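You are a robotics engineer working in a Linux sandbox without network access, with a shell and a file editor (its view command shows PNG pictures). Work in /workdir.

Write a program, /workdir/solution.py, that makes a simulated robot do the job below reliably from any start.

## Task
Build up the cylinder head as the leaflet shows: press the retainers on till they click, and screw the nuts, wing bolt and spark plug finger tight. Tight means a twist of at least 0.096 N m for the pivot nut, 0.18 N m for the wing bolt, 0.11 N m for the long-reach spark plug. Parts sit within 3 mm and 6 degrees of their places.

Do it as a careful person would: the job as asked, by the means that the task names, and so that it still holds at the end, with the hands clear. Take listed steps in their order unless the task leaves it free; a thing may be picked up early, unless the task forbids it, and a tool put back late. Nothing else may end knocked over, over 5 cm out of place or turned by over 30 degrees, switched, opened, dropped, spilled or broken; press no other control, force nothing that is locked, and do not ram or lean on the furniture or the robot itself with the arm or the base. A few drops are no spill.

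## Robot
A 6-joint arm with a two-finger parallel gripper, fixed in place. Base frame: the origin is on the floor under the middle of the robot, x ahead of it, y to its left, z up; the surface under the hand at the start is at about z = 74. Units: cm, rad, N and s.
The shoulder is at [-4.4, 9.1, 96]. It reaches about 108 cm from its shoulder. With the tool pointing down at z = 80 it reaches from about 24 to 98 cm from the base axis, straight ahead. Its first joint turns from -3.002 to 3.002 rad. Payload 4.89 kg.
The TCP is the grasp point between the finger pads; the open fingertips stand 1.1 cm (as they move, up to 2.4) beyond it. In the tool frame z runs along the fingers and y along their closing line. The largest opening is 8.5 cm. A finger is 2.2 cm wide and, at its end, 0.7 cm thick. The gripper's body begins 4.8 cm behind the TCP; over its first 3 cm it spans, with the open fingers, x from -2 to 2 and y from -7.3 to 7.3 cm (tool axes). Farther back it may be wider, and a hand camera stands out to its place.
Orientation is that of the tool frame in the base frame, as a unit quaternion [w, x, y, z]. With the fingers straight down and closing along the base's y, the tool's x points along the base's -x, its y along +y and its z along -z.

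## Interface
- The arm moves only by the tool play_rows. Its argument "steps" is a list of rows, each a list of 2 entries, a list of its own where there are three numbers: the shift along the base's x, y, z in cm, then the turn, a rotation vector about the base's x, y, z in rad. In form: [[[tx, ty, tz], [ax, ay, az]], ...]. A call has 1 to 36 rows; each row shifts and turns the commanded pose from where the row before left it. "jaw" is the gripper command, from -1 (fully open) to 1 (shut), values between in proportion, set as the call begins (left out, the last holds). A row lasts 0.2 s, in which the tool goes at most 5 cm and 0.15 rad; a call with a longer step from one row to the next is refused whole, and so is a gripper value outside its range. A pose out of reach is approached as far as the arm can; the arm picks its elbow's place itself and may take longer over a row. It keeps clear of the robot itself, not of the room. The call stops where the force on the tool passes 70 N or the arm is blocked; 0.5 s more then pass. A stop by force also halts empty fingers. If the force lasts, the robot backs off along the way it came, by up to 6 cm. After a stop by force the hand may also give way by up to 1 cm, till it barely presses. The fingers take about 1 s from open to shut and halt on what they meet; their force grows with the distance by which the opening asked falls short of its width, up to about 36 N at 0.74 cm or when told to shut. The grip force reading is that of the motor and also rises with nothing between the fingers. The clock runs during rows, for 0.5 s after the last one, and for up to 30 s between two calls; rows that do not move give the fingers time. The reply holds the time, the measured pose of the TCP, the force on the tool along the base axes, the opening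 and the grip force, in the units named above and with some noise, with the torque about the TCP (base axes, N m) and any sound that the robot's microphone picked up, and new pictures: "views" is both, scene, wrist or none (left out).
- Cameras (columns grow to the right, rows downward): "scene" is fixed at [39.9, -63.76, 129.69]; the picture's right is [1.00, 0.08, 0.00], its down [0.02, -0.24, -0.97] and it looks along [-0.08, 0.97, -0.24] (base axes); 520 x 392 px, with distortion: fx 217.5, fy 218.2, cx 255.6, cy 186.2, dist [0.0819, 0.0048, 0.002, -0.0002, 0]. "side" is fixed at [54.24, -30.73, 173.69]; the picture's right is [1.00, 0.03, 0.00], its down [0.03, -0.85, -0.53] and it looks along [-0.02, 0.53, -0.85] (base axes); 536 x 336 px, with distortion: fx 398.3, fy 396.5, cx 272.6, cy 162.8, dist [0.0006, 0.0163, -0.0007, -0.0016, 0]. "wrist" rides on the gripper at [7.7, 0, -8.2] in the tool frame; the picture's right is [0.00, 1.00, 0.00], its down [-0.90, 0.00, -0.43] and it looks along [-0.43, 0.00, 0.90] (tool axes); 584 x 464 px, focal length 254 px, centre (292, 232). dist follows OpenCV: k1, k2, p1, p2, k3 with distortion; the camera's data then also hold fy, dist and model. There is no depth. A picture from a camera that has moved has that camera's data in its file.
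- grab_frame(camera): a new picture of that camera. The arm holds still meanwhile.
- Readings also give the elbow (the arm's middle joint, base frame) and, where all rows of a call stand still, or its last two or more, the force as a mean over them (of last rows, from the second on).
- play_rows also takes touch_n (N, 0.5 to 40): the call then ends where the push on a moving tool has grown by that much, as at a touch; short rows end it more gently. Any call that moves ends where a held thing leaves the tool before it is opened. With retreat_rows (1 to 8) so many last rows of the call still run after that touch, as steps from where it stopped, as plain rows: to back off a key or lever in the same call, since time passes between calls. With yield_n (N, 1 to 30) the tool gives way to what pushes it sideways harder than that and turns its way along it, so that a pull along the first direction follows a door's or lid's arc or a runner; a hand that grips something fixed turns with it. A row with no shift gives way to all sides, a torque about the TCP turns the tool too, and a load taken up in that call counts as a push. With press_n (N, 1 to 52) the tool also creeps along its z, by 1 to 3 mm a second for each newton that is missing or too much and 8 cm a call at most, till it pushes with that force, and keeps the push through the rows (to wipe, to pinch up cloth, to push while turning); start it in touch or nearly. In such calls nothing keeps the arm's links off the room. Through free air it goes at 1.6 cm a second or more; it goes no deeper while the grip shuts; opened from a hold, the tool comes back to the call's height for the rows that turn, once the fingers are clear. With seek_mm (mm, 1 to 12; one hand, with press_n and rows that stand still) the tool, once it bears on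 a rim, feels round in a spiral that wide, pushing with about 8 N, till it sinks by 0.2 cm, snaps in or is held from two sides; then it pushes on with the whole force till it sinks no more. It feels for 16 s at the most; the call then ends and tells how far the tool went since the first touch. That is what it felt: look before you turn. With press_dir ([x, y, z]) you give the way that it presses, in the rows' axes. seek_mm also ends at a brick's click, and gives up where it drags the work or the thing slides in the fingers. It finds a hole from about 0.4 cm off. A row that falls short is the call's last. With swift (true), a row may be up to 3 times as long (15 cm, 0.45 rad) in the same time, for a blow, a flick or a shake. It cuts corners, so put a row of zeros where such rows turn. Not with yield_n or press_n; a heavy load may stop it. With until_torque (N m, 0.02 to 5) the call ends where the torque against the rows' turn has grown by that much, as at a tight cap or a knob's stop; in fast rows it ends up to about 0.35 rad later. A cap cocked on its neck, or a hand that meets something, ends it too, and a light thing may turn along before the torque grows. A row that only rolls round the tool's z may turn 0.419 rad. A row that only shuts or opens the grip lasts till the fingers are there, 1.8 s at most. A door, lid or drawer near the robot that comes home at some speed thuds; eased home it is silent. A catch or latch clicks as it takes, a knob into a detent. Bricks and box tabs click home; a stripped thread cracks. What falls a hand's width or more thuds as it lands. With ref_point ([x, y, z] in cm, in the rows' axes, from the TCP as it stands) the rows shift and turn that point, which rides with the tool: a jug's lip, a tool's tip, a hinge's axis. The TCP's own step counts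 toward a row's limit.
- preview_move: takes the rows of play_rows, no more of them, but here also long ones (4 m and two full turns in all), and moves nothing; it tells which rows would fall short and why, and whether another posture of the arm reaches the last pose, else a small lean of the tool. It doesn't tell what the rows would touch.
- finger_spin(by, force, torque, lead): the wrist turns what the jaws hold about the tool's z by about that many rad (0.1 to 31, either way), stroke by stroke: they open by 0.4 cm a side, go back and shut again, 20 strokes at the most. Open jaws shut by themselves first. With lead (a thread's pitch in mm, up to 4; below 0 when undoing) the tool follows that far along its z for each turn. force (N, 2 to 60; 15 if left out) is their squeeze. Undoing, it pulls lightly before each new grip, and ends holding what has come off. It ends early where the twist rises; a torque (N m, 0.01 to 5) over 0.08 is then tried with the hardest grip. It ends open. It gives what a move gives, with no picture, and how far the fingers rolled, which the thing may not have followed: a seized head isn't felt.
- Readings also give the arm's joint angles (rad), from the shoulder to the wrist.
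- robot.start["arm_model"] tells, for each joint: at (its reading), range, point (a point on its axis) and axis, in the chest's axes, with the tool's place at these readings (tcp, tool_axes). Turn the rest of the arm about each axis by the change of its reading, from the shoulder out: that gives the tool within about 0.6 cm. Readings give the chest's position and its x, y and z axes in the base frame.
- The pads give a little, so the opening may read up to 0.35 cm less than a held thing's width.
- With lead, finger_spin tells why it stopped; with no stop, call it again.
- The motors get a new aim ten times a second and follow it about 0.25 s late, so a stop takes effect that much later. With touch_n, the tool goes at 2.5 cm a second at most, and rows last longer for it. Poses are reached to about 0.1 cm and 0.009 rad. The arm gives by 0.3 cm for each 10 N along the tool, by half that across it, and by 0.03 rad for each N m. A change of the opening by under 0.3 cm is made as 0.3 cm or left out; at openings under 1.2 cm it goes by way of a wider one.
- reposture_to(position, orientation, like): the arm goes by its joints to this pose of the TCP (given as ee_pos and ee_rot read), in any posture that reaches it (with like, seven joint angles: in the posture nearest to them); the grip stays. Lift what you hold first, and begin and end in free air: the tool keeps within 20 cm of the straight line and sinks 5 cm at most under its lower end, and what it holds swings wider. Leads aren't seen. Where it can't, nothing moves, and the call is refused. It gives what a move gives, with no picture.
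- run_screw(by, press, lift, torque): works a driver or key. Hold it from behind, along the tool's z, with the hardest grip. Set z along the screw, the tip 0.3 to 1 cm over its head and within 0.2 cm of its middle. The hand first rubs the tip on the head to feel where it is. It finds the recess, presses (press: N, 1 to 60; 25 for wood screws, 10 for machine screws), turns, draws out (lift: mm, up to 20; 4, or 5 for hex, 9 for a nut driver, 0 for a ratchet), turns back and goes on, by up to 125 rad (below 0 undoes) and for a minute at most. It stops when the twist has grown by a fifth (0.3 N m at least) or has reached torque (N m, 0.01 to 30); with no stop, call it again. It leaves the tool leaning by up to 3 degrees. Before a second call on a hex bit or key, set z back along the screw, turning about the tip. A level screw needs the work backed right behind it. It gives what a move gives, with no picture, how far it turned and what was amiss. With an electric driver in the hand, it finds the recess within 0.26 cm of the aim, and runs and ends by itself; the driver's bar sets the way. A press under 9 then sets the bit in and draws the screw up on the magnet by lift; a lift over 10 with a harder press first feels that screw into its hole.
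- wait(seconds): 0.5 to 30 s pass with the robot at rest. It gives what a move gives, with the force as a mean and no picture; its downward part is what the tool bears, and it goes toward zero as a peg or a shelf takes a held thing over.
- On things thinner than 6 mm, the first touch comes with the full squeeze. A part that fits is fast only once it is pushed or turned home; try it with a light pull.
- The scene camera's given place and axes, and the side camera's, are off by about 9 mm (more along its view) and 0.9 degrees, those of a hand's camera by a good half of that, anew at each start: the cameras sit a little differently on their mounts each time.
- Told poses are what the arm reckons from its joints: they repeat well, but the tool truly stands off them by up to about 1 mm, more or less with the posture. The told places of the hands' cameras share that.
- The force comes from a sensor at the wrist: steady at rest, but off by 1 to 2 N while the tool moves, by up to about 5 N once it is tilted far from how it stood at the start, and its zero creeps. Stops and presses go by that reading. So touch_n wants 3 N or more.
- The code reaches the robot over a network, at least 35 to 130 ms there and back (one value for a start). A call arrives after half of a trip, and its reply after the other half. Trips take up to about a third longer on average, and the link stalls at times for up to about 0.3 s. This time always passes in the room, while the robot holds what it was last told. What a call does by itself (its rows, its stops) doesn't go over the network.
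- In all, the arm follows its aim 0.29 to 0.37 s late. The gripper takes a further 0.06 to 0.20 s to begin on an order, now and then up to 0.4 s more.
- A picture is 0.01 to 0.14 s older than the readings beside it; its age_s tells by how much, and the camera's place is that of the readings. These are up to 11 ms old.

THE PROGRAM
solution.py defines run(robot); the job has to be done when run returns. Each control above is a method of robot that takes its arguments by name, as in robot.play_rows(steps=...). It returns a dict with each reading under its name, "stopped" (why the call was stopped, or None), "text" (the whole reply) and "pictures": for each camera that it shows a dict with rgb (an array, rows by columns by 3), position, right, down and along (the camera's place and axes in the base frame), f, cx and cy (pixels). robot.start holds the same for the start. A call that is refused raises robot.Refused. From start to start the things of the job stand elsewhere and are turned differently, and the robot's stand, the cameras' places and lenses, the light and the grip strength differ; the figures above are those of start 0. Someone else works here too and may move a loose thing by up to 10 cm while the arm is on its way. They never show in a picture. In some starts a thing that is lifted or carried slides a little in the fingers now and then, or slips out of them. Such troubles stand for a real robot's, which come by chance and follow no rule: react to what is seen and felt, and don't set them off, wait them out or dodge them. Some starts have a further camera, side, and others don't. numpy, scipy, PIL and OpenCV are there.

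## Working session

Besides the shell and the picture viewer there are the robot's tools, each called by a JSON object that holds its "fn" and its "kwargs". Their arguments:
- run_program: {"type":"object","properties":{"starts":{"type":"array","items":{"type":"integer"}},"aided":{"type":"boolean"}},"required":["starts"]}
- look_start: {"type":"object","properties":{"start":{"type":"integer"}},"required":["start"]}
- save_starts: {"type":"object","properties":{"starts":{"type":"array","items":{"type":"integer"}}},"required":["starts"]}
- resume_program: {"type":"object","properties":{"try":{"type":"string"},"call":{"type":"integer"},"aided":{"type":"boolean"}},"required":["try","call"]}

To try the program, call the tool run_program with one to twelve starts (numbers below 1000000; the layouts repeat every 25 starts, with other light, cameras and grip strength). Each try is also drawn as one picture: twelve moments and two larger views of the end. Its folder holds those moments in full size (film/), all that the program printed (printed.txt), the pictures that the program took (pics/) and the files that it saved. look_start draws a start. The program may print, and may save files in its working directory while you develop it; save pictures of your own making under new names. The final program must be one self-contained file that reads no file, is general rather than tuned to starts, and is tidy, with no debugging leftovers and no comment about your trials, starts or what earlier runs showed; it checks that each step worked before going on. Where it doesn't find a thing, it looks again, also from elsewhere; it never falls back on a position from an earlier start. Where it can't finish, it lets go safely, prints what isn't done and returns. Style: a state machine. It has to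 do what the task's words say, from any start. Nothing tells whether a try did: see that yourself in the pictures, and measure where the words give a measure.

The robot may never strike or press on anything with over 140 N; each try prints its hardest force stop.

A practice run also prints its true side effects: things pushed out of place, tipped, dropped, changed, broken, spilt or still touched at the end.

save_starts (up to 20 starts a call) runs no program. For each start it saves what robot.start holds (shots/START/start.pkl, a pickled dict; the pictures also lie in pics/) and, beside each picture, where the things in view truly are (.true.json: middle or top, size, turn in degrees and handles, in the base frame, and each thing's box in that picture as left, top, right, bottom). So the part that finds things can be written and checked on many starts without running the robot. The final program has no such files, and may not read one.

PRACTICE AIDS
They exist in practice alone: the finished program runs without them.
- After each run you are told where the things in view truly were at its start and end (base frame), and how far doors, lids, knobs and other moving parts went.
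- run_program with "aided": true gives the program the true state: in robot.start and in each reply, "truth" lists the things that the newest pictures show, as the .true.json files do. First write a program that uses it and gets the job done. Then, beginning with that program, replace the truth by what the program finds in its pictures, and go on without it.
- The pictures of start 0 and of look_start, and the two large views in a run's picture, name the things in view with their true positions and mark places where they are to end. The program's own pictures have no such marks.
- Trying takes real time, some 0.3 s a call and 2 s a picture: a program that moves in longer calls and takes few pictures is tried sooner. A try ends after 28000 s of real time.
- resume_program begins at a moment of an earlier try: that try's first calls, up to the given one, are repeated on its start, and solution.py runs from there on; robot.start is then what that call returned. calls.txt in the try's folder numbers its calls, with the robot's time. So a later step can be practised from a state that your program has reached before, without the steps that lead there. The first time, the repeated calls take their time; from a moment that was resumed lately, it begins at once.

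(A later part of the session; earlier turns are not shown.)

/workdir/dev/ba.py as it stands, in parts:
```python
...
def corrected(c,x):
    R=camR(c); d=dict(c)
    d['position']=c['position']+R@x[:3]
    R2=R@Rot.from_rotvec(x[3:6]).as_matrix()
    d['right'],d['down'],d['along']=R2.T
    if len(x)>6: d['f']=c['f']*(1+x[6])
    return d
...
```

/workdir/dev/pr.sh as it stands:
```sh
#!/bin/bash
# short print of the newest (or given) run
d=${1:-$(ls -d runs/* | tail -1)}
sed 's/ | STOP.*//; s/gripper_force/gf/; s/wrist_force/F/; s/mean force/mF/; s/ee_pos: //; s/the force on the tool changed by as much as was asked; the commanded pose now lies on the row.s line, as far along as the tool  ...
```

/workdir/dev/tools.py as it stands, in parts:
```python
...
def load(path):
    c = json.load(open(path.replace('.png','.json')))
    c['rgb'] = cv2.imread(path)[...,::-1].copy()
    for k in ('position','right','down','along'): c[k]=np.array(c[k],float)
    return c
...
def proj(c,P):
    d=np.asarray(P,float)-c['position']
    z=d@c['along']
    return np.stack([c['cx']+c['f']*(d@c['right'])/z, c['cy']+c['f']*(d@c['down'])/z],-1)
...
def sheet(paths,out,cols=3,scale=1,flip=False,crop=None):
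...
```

{"fn": "resume_program", "kwargs": {"try": "012_start1", "call": 224, "aided": true}}

```text
start 1: the program ran to its end; ended at 651 s after 30 calls; force stops 0; side effects: none; picture: runs/013_start1/film.png
truly, at the start (base frame, cm): green valve spring middle [59.6, -33.1, 75.2], turned -158.0 degrees; push rod middle [79.0, -42.0, 79.2], turned -90.0 degrees; rocker arm middle [64.6, -39.4, 74.7], turned 96.0 degrees; green valve spring middle [60.5, -45.9, 75.2], turned 30.0 degrees; push rod middle [79.0, -46.5, 79.2], turned -90.0 degrees; rocker arm middle [86.0, -55.3, 74.7], turned 4.0 degrees; cork cover gasket middle [64.0, 1.0, 75.5], turned -90.0 degrees; red rocker cover middle [81.6, 6.3, 78.0], turned 118.0 degrees; spring retainer middle [50.5, -29.9, 74.5], turned -67.0 degrees; pivot nut middle [62.0, -57.6, 74.6], turned 73.0 degrees; spring retainer middle [87.3, -45.1, 74.5], turned 55.0 degrees; pivot nut middle [71.6, -38.6, 74.6], turned 125.0 degrees; wing bolt middle [79.8, -23.0, 74.7], turned -6.0 degrees; long-reach spark plug middle [78.6, -62.1, 75.0], turned -106.0 degrees
truly, at the end (base frame, cm): green valve spring middle [73.7, -17.4, 85.2], turned -157.0 degrees; push rod middle [68.6, -17.4, 82.7], turned -90.0 degrees; rocker arm middle [71.0, -17.4, 88.3], turned -91.0 degrees; green valve spring middle [73.6, -22.6, 85.2], turned 31.0 degrees; push rod middle [68.6, -22.6, 82.7], turned -89.0 degrees; rocker arm middle [86.0, -55.3, 74.7], turned 4.0 degrees; cork cover gasket middle [71.0, -20.0, 84.1], turned -91.0 degrees; red rocker cover middle [81.6, 6.3, 78.0], turned 118.0 degrees; spring retainer middle [73.6, -17.4, 86.7], turned -71.0 degrees; pivot nut middle [62.0,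 -57.6, 74.6], turned 73.0 degrees; spring retainer middle [73.6, -22.6, 86.7], turned 81.0 degrees; pivot nut middle [71.0, -17.4, 89.6], turned -58.0 degrees; wing bolt middle [79.8, -23.0, 74.7], turned -6.0 degrees; long-reach spark plug middle [78.6, -62.1, 75.0], turned -106.0 degrees; cylinder head leaflet middle [100.9, -22.0, 87.3], turned -90.0 degrees
0.6] | mean force: [0.65, 0.0, 0.42] | torque: [0.03, 0.07, 0.02] | width: 0.64 | gripper_force: 36.9 | STOP None
TRUTH cork cover gasket [64.0, 1.0, 77.7] -90.0 1
 t: 630.1 | ee_pos: [59.06, 1.07, 98.02] | wrist_force: [-0.2, 0.6, 0.4] | mean force: [-0.34, 0.65, 1.01] | torque: [-0.09, -0.03, 0.01] | width: 0.64 | gripper_force: 37.3 | STOP None
 t: 632.3 | ee_pos: [66.11, -20.07, 98.04] | wrist_force: [-0.2, 0.4, 0.2] | mean force: [-0.06, -0.18, 0.51] | torque: [-0.04, -0.03, 0.01] | width: 0.64 | gripper_force: 37.2 | STOP None
 t: 633.2 | ee_pos: [66.11, -20.04, 98.05] | wrist_force: [-0.3, 0.4, 0.0] | mean force: [-0.35, 0.44, 0.07] | torque: [-0.05, -0.03, 0.01] | width: 0.64 | gripper_force: 37.1 | STOP None
TRUTH cork cover gasket [71.1, -20.0, 95.8] -90.0 0
 t: 638.5 | ee_pos: [66.13, -19.94, 87.94] | wrist_force: [0.5, -0.4, 0.7] | mean force: [0.4, -0.37, 0.75] | torque: [0.07, 0.06, 0.02] | width: 0.64 | gripper_force: 36.7 | STOP None
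down t: 642.5 | ee_pos: [66.14, -19.94, 87.31] | wrist_force: [0.5, -0.3, 2.1] | torque: [0.03, 0.05, 0.02] | width: 0.64 | gripper_force: 37.0 | stopped in row 17: the force on the tool changed by as much as was asked; the commanded pose now lies on the row's line, as far along as the tool got | STOP stopped in row 17: the force on the tool changed by as much as was asked; the commanded pose now lies on the row's line, as far along as the tool got
 t: 643.5 | ee_pos: [66.14, -19.94, 87.31] | wrist_force: [0.5, 0.2, 1.3] | mean force: [0.27, -0.04, 1.56] | torque: [-0.01, 0.07, 0.04] | width: 0.64 | gripper_force: 37.6 | STOP None
TRUTH cork cover gasket [71.2, -19.9, 85.1] -90.0 0
jaw 1.40 t: 645.7 | ee_pos: [66.14, -19.94, 87.31] | wrist_force: [0.4, -0.1, 1.4] | mean force: [0.32, -0.03, 1.37] | torque: [0.02, 0.04, 0.03] | width: 1.4 | gripper_force: 0.0 | STOP None
 t: 646.6 | ee_pos: [66.14, -19.94, 87.31] | wrist_force: [0.4, 0.1, 1.3] | mean force: [0.33, -0.01, 1.34] | torque: [-0.02, 0.05, 0.02] | width: 1.4 | gripper_force: 0.0 | STOP None
TRUTH cork cover gasket [71.0, -20.0, 84.1] -91.0 0
 t: 649.8 | ee_pos: [66.11, -19.88, 97.32] | wrist_force: [0.3, 0.4, 0.6] | mean force: [0.2, 0.39, 0.73] | torque: [-0.04, 0.02, 0.0] | width: 1.4 | gripper_force: 0.0 | STOP None
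 t: 650.8 | ee_pos: [66.11, -19.88, 97.31] | wrist_force: [0.2, 0.3, 0.7] | mean force: [0.26, 0.31, 0.53] | torque: [-0.04, 0.02, -0.01] | width: 1.4 | gripper_force: 0.2 | STOP None
TRUTH cork cover gasket [71.0, -20.0, 84.1] -91.0 0
```

```bash
cd /workdir; dev/pr.sh | sed 's/| mF[^|]*//' | grep -v '^fine' | cut -c1-200 | tail -24;  python3 -c "
import sys; sys.path.insert(0,'dev')
from tools import *
P=sorted(glob.glob(sorted(glob.glob('runs/*'))[-1]+'/pics/*wrist.png'))
print(len(P))
sheet(P[1:9],'/tmp/a.png',4,1.5,crop=(142,90,442,370))
sheet([P[i] for i in (10,13,16,-1)],'/tmp/b.png',2,1.4)
"
```

```text
 t: 609.6 | [77.69, -57.25, 86.33] | F: [0.6, 0.5, 1.2] | T: [-0.05, 0.08, 0.02] | w: 8.52 | gf: 0.0 | out of reach, approached as far as the arm can: row 7 (row 7: joint 3 at its end (1 is at the sho
 t: 611.4 | [77.27, -61.4, 82.1] | F: [-0.2, 0.3, 0.5] | T: [-0.04, 0.0, 0.02] | w: 8.52 | gf: 0.0
 t: 614.1 | [69.99, -39.93, 104.93] | F: [0.4, 0.0, 0.0] | T: [0.0, 0.04, 0.0] | w: 8.52 | gf: 0.0
 t: 617.7 | [58.93, 0.97, 100.0] | F: [0.4, 0.6, 1.3] | T: [-0.06, 0.04, 0.02] | w: 2.24 | gf: 0.0
 t: 619.9 | [59.01, 1.0, 80.05] | F: [0.2, 0.5, 1.2] | T: [-0.06, 0.03, 0.02] | w: 2.24 | gf: 0.0
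 t: 622.6 | [59.06, 0.99, 77.72] | F: [-0.1, 0.3, 1.4] | T: [-0.05, -0.03, 0.02] | w: 2.24 | gf: 0.1
jaw 0.00 t: 625.2 | [59.05, 0.98, 77.72] | F: [-0.3, 0.1, 1.6] | T: [0.0, -0.06, 0.02] | w: 0.64 | gf: 36.9
 t: 627.0 | [59.0, 0.98, 79.95] | F: [0.5, 0.0, 0.3] | T: [0.02, 0.07, 0.01] | w: 0.64 | gf: 36.6
 t: 627.9 | [59.0, 0.98, 79.95] | F: [0.5, -0.1, 0.6] | T: [0.03, 0.07, 0.02] | w: 0.64 | gf: 36.9
TRUTH cork cover gasket [64.0, 1.0, 77.7] -90.0 1
 t: 630.1 | [59.06, 1.07, 98.02] | F: [-0.2, 0.6, 0.4] | T: [-0.09, -0.03, 0.01] | w: 0.64 | gf: 37.3
 t: 632.3 | [66.11, -20.07, 98.04] | F: [-0.2, 0.4, 0.2] | T: [-0.04, -0.03, 0.01] | w: 0.64 | gf: 37.2
 t: 633.2 | [66.11, -20.04, 98.05] | F: [-0.3, 0.4, 0.0] | T: [-0.05, -0.03, 0.01] | w: 0.64 | gf: 37.1
TRUTH cork cover gasket [71.1, -20.0, 95.8] -90.0 0
 t: 638.5 | [66.13, -19.94, 87.94] | F: [0.5, -0.4, 0.7] | T: [0.07, 0.06, 0.02] | w: 0.64 | gf: 36.7
down t: 642.5 | [66.14, -19.94, 87.31] | F: [0.5, -0.3, 2.1] | T: [0.03, 0.05, 0.02] | w: 0.64 | gf: 37.0 | stopped in row 17: TOUCH
 t: 643.5 | [66.14, -19.94, 87.31] | F: [0.5, 0.2, 1.3] | T: [-0.01, 0.07, 0.04] | w: 0.64 | gf: 37.6
TRUTH cork cover gasket [71.2, -19.9, 85.1] -90.0 0
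jaw 1.40 t: 645.7 | [66.14, -19.94, 87.31] | F: [0.4, -0.1, 1.4] | T: [0.02, 0.04, 0.03] | w: 1.4 | gf: 0.0
 t: 646.6 | [66.14, -19.94, 87.31] | F: [0.4, 0.1, 1.3] | T: [-0.02, 0.05, 0.02] | w: 1.4 | gf: 0.0
TRUTH cork cover gasket [71.0, -20.0, 84.1] -91.0 0
 t: 649.8 | [66.11, -19.88, 97.32] | F: [0.3, 0.4, 0.6] | T: [-0.04, 0.02, 0.0] | w: 1.4 | gf: 0.0
 t: 650.8 | [66.11, -19.88, 97.31] | F: [0.2, 0.3, 0.7] | T: [-0.04, 0.02, -0.01] | w: 1.4 | gf: 0.2
TRUTH cork cover gasket [71.0, -20.0, 84.1] -91.0 0
21
```

View /tmp/a.png

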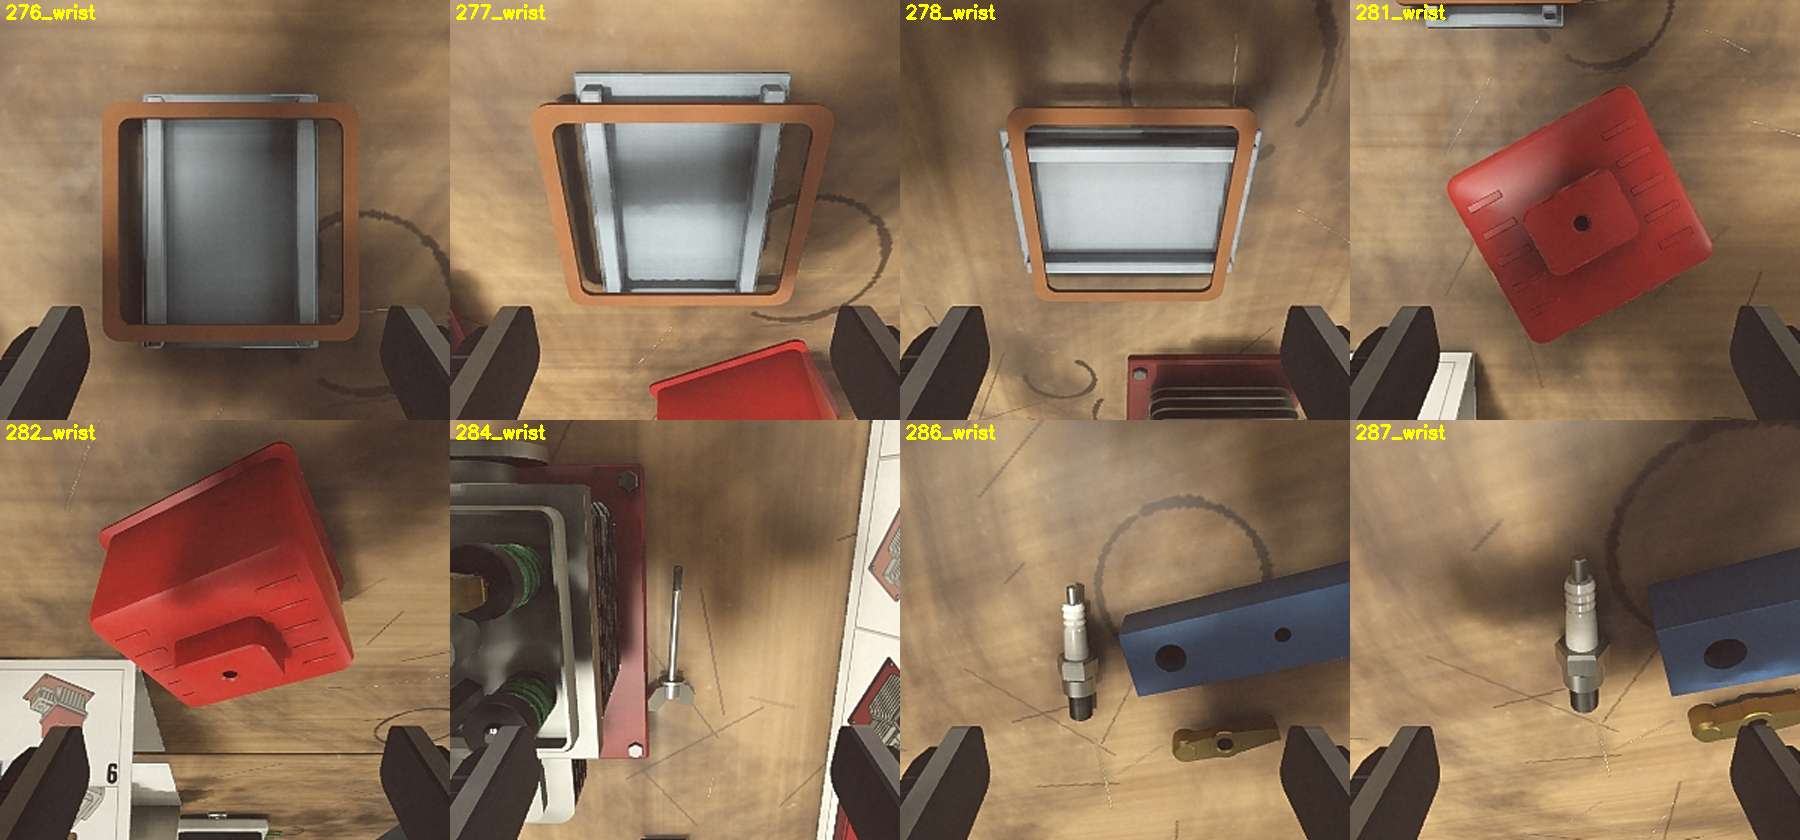

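View /tmp/b.png

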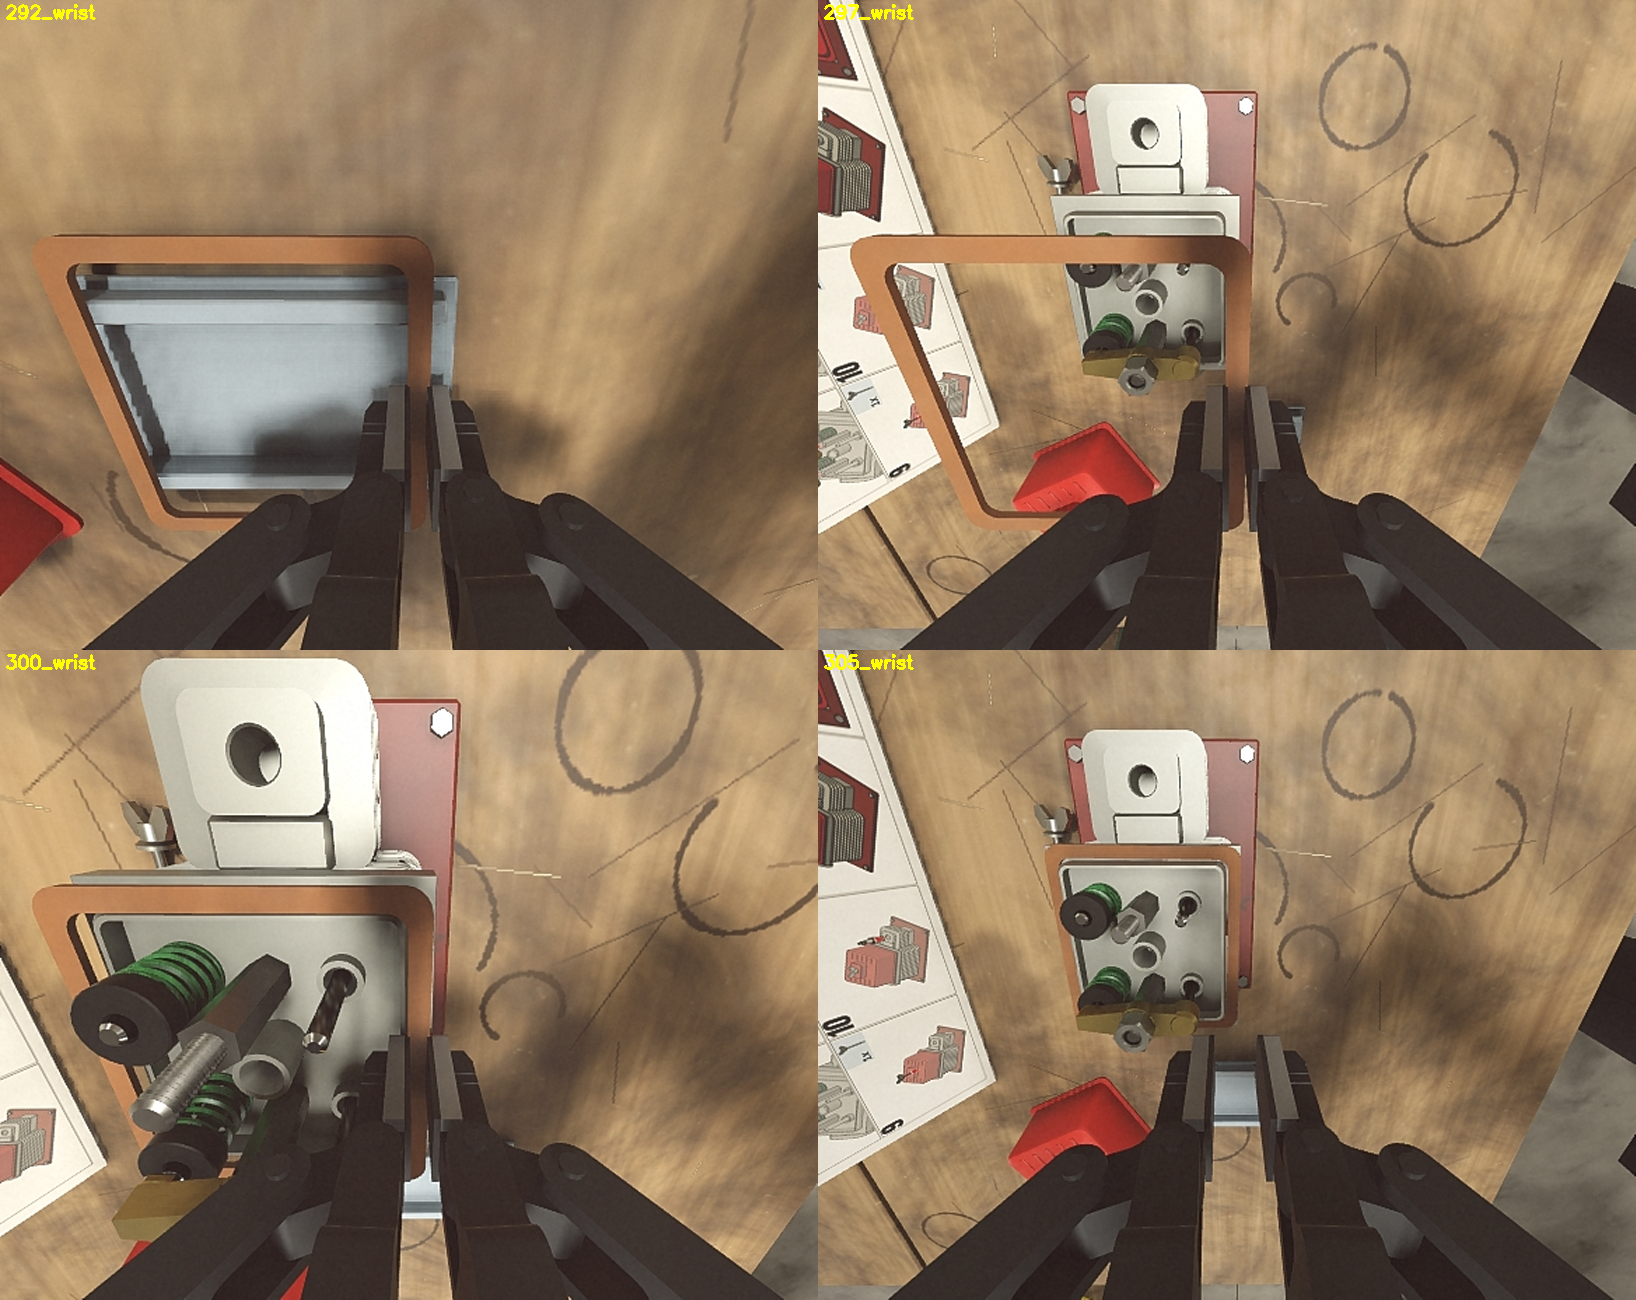

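```bash
cd /workdir
cat > dev/m4.py <<'EOF'
from ba import *
x=np.array([-0.3824,-0.2573,0.7706,0.0088,0.0070,0.0001])
def L(r,n): return corrected(load(f'runs/{r}/pics/{n:03d}_wrist.png'),x)
def ortho(c,O,ang,rx,ry,S,gain=1.0):
    a=np.radians(ang); e1=np.array([np.cos(a),np.sin(a),0]); e2=np.array([-np.sin(a),np.cos(a),0])
    X,Y=np.meshgrid(np.arange(-rx,rx,1/S),np.arange(ry,-ry,-1/S))
    uv=(proj(c,np.array(O)+X[...,None]*e1+Y[...,None]*e2)-0.5).astype(np.float32)
    im=np.clip(cv2.remap(c['rgb'],uv[...,0],uv[...,1],cv2.INTER_CUBIC)*gain,0,255).astype(np.uint8)
    for k in range(-int(rx),int(rx)+1):
        for j in range(-int(ry),int(ry)+1):
            cv2.drawMarker(im,(int((k+rx)*S),int((ry-j)*S)),(0,255,0) if k or j else (0,255,255),cv2.MARKER_CROSS,5)
    return im
if __name__=='__main__':
  r='013_start1'
  A=[ortho(L(r,284),[79.8,-23,74.5],-96,6,2.5,70),ortho(L(r,286),[78.6,-62.1,75.0],164,6,2.5,70)]
  B=[ortho(L(r,287),[78.6,-62.1,75.0],164,6,2.5,70),ortho(L('011_start1',209),[64.6,-39.4,75.4],186,6,2.5,70)]
  Cc=[ortho(L(r,281),[81.6,6.3,82.1],118,6,6,70),ortho(L(r,276),[64,1,75.7],90,6,6,70)]
  cv2.imwrite('/tmp/a.png',np.vstack([np.hstack(A),np.hstack(B),np.hstack(Cc)])[...,::-1])
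EOF
python3 dev/m4.py
```

```text
(no output)
```

View /tmp/a.png

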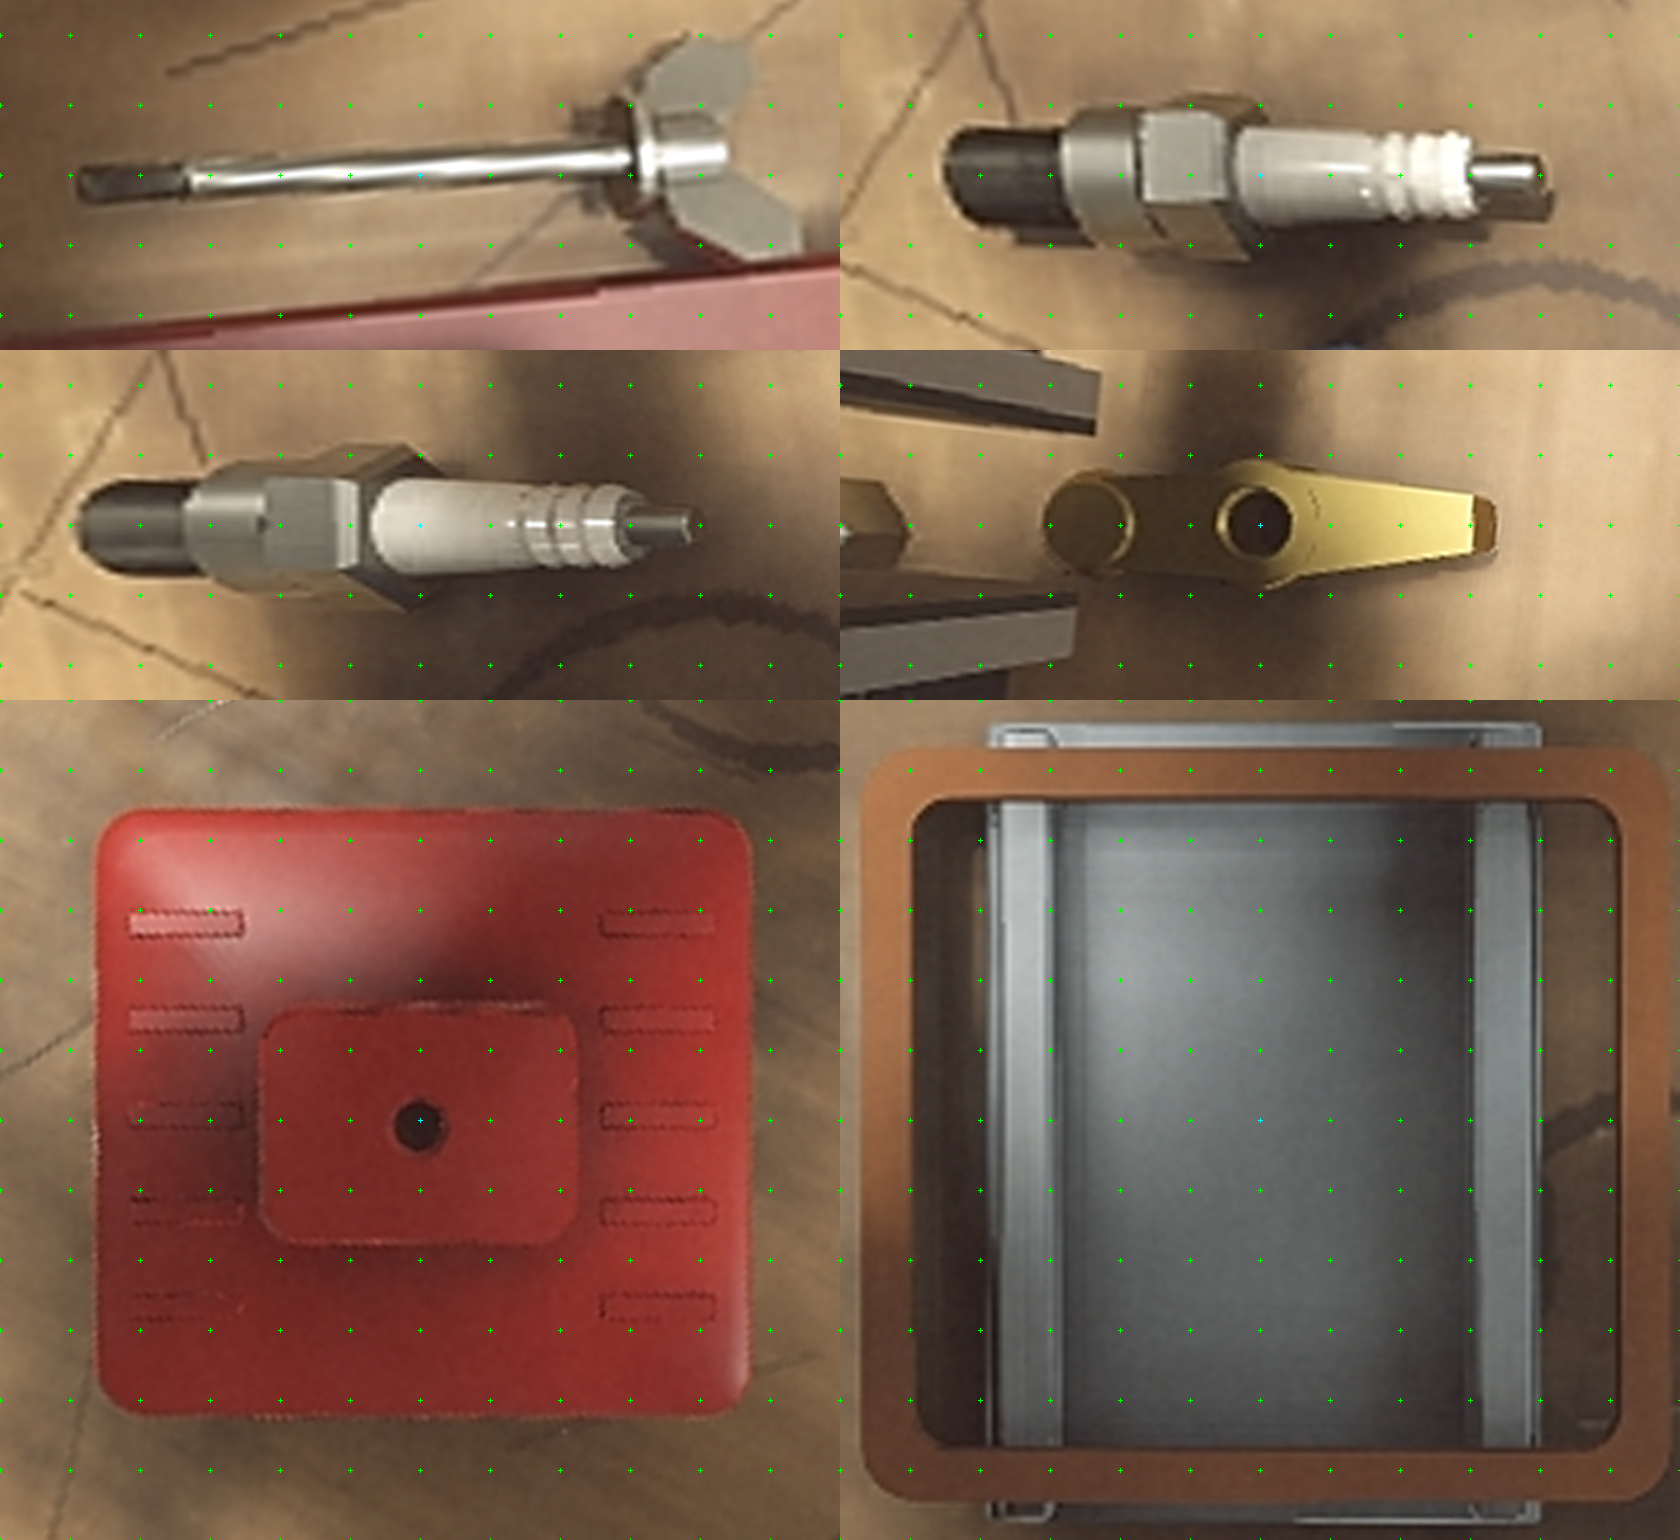

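```bash
cd /workdir && ls && ls dev runs && cat dev/xbase.py && cat dev/tools.py
```

```text
dev
pics
runs
shots
solution.py
start0
dev:
ba.py
m1.py
m2.py
m3.py
m4.py
pr.sh
tools.py
x1.py
x2.py
x3.py
x4.py
x5.py
x6.py
x7.py
xbase.py

runs:
002_start1
004_start1
005_start1
006_start0
007_start1
008_start1
009_start1
010_start1
011_start1
012_start1
013_start1
import numpy as np, cv2, pickle
from scipy.spatial.transform import Rotation as Rot

def R_of(q): return Rot.from_quat([q[1],q[2],q[3],q[0]]).as_matrix()
DOWN = np.diag([-1.,1,-1])
def Rz(a): return Rot.from_rotvec([0,0,a]).as_matrix()
Z3=[[0,0,0],[0,0,0]]
class X:
    def __init__(s, robot):
        s.robot=robot; s.r=robot.start; s.n=0
    @property
    def p(s): return np.array(s.r['ee_pos'],float)
    @property
    def R(s): return R_of(s.r['ee_rot'])
    def log(s,tag=''):
        r=s.r
        skip=('joint','elbow','chest','ee_rot')
        print(tag, ' | '.join(l for l in r['text'].split('\n') if not l.startswith(skip)), '| STOP', r['stopped'])
    def rows(s, rows, tag='', **kw):
        s.r = s.robot.play_rows(steps=[[list(map(float,a)),list(map(float,b))] for a,b in rows], **kw); s.log(tag); return s.r
    def goto(s, p, R=None, v=4.5, tag='', still=2, **kw):
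        if R is None: R=s.R
        rv = Rot.from_matrix(R @ s.R.T).as_rotvec(); d = np.array(p)-s.p
        n = int(max(1, np.ceil(max(np.linalg.norm(d)/v, np.linalg.norm(rv)/0.14))))
        rows = [[d/n, rv/n]]*n + [Z3]*still
        while rows:
            k = dict(kw)
            if len(rows)>36: k.pop('views',None)
            s.rows(rows[:36], tag, **k); rows = rows[36:]
            if s.r['stopped']: break
        return s.r
    def jaw(s,w,n=6,**kw):
        return s.rows([Z3]*n,'jaw %.2f'%w,jaw=float(np.clip(1-2*w/8.5,-1,1)),**kw)
    def campose(s,pos, along, right):
        along = np.array(along,float); along/=np.linalg.norm(along)
        right = np.array(right,float); right -= along*(right@along); right/=np.linalg.norm(right)
        down = np.cross(along,right)
        C = np.array([right,down,along]).T
        Ct = np.array([[0,1,0],[-0.9031,0,-0.4294],[-0.4294,0,0.9031]]).T
        R = C @ Ct.T
        return np.array(pos) - R @ np.array([7.7,0,-8.2]), R
    def camview(s,pos, along, right):
        return s.goto(*s.campose(pos,along,right),views='wrist')
    def lookat(s,P,dist,along,right):
        along=np.array(along,float); along/=np.linalg.norm(along)
        return s.camview(np.array(P)-along*dist,along,right)
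    def fine(s,p,R=None,n=3,**kw):
        if R is None: R=s.R
        s.goto(p,R)
        for i in range(n):
            if np.linalg.norm(s.p-p)<0.025: break
            s.goto(p,R,tag='fine')
        if kw: s.rows([Z3],**kw)
    def down(s,d,step=0.1,**kw):
        n=int(np.ceil(abs(d)/step))
        return s.rows([[[0,0,-d/n],[0,0,0]]]*n,'down',**kw)
    def truth(s,name):
        r=s.rows([Z3],views='both')
        for t in r.get('truth',[]):
            if name in t['name']: print('TRUTH',t['name'],t['centre'],t['yaw'],t['tilt'])
    def pick(s,xy,ztip,w,yaw=0,jaw=1):
        R=Rz(yaw)@DOWN
        s.goto([s.p[0],s.p[1],max(s.p[2],100)]); s.goto([*xy,100],R,jaw=1-2*w/8.5)
        s.fine(np.array([*xy,ztip+2.44+3.5]),R,views='wrist')
        s.goto([*xy,ztip+2.44],R,v=1,touch_n=8)
        s.rows([Z3]*4,'grip',jaw=jaw,views='wrist')
        s.goto([*xy,100],R,views='wrist')
import numpy as np, cv2, json, glob, pickle
def load(path):
    c = json.load(open(path.replace('.png','.json')))
    c['rgb'] = cv2.imread(path)[...,::-1].copy()
    for k in ('position','right','down','along'): c[k]=np.array(c[k],float)
    return c
def ray(c,u,v):
    d = c['along'] + c['right']*(u-c['cx'])/c['f'] + c['down']*(v-c['cy'])/c['f']
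    return d/np.linalg.norm(d)
def proj(c,P):
    d=np.asarray(P,float)-c['position']
    z=d@c['along']
    return np.stack([c['cx']+c['f']*(d@c['right'])/z, c['cy']+c['f']*(d@c['down'])/z],-1)
def onz(c,u,v,z):
    d=ray(c,u,v); return c['position']+d*(z-c['position'][2])/d[2]
def tri(obs):
    A=np.zeros((3,3)); b=np.zeros(3)
    for c,u,v in obs:
        d=ray(c,u,v); M=np.eye(3)-np.outer(d,d); A+=M; b+=M@c['position']
    P=np.linalg.solve(A,b)
    return P,[np.round(proj(c,P)-[u,v],1) for c,u,v in obs]
def sheet(paths,out,cols=3,scale=1,flip=False,crop=None):
    ims=[]
    for p in paths:
        im=cv2.imread(p)
        if crop: im=im[crop[1]:crop[3],crop[0]:crop[2]]
        if flip: im=im[::-1,::-1]
        im=cv2.resize(im,None,fx=scale,fy=scale,interpolation=cv2.INTER_CUBIC)
        cv2.putText(im,p.split('/')[-1][:-4],(5,18),0,0.6,(0,255,255),2)
        ims.append(im)
    h=max(i.shape[0] for i in ims); w=max(i.shape[1] for i in ims)
    rows=-(-len(ims)//cols)
    S=np.zeros((rows*h,cols*w,3),np.uint8)
    for k,im in enumerate(ims): S[k//cols*h:k//cols*h+im.shape[0],k%cols*w:k%cols*w+im.shape[1]]=im
    cv2.imwrite(out,S)
```

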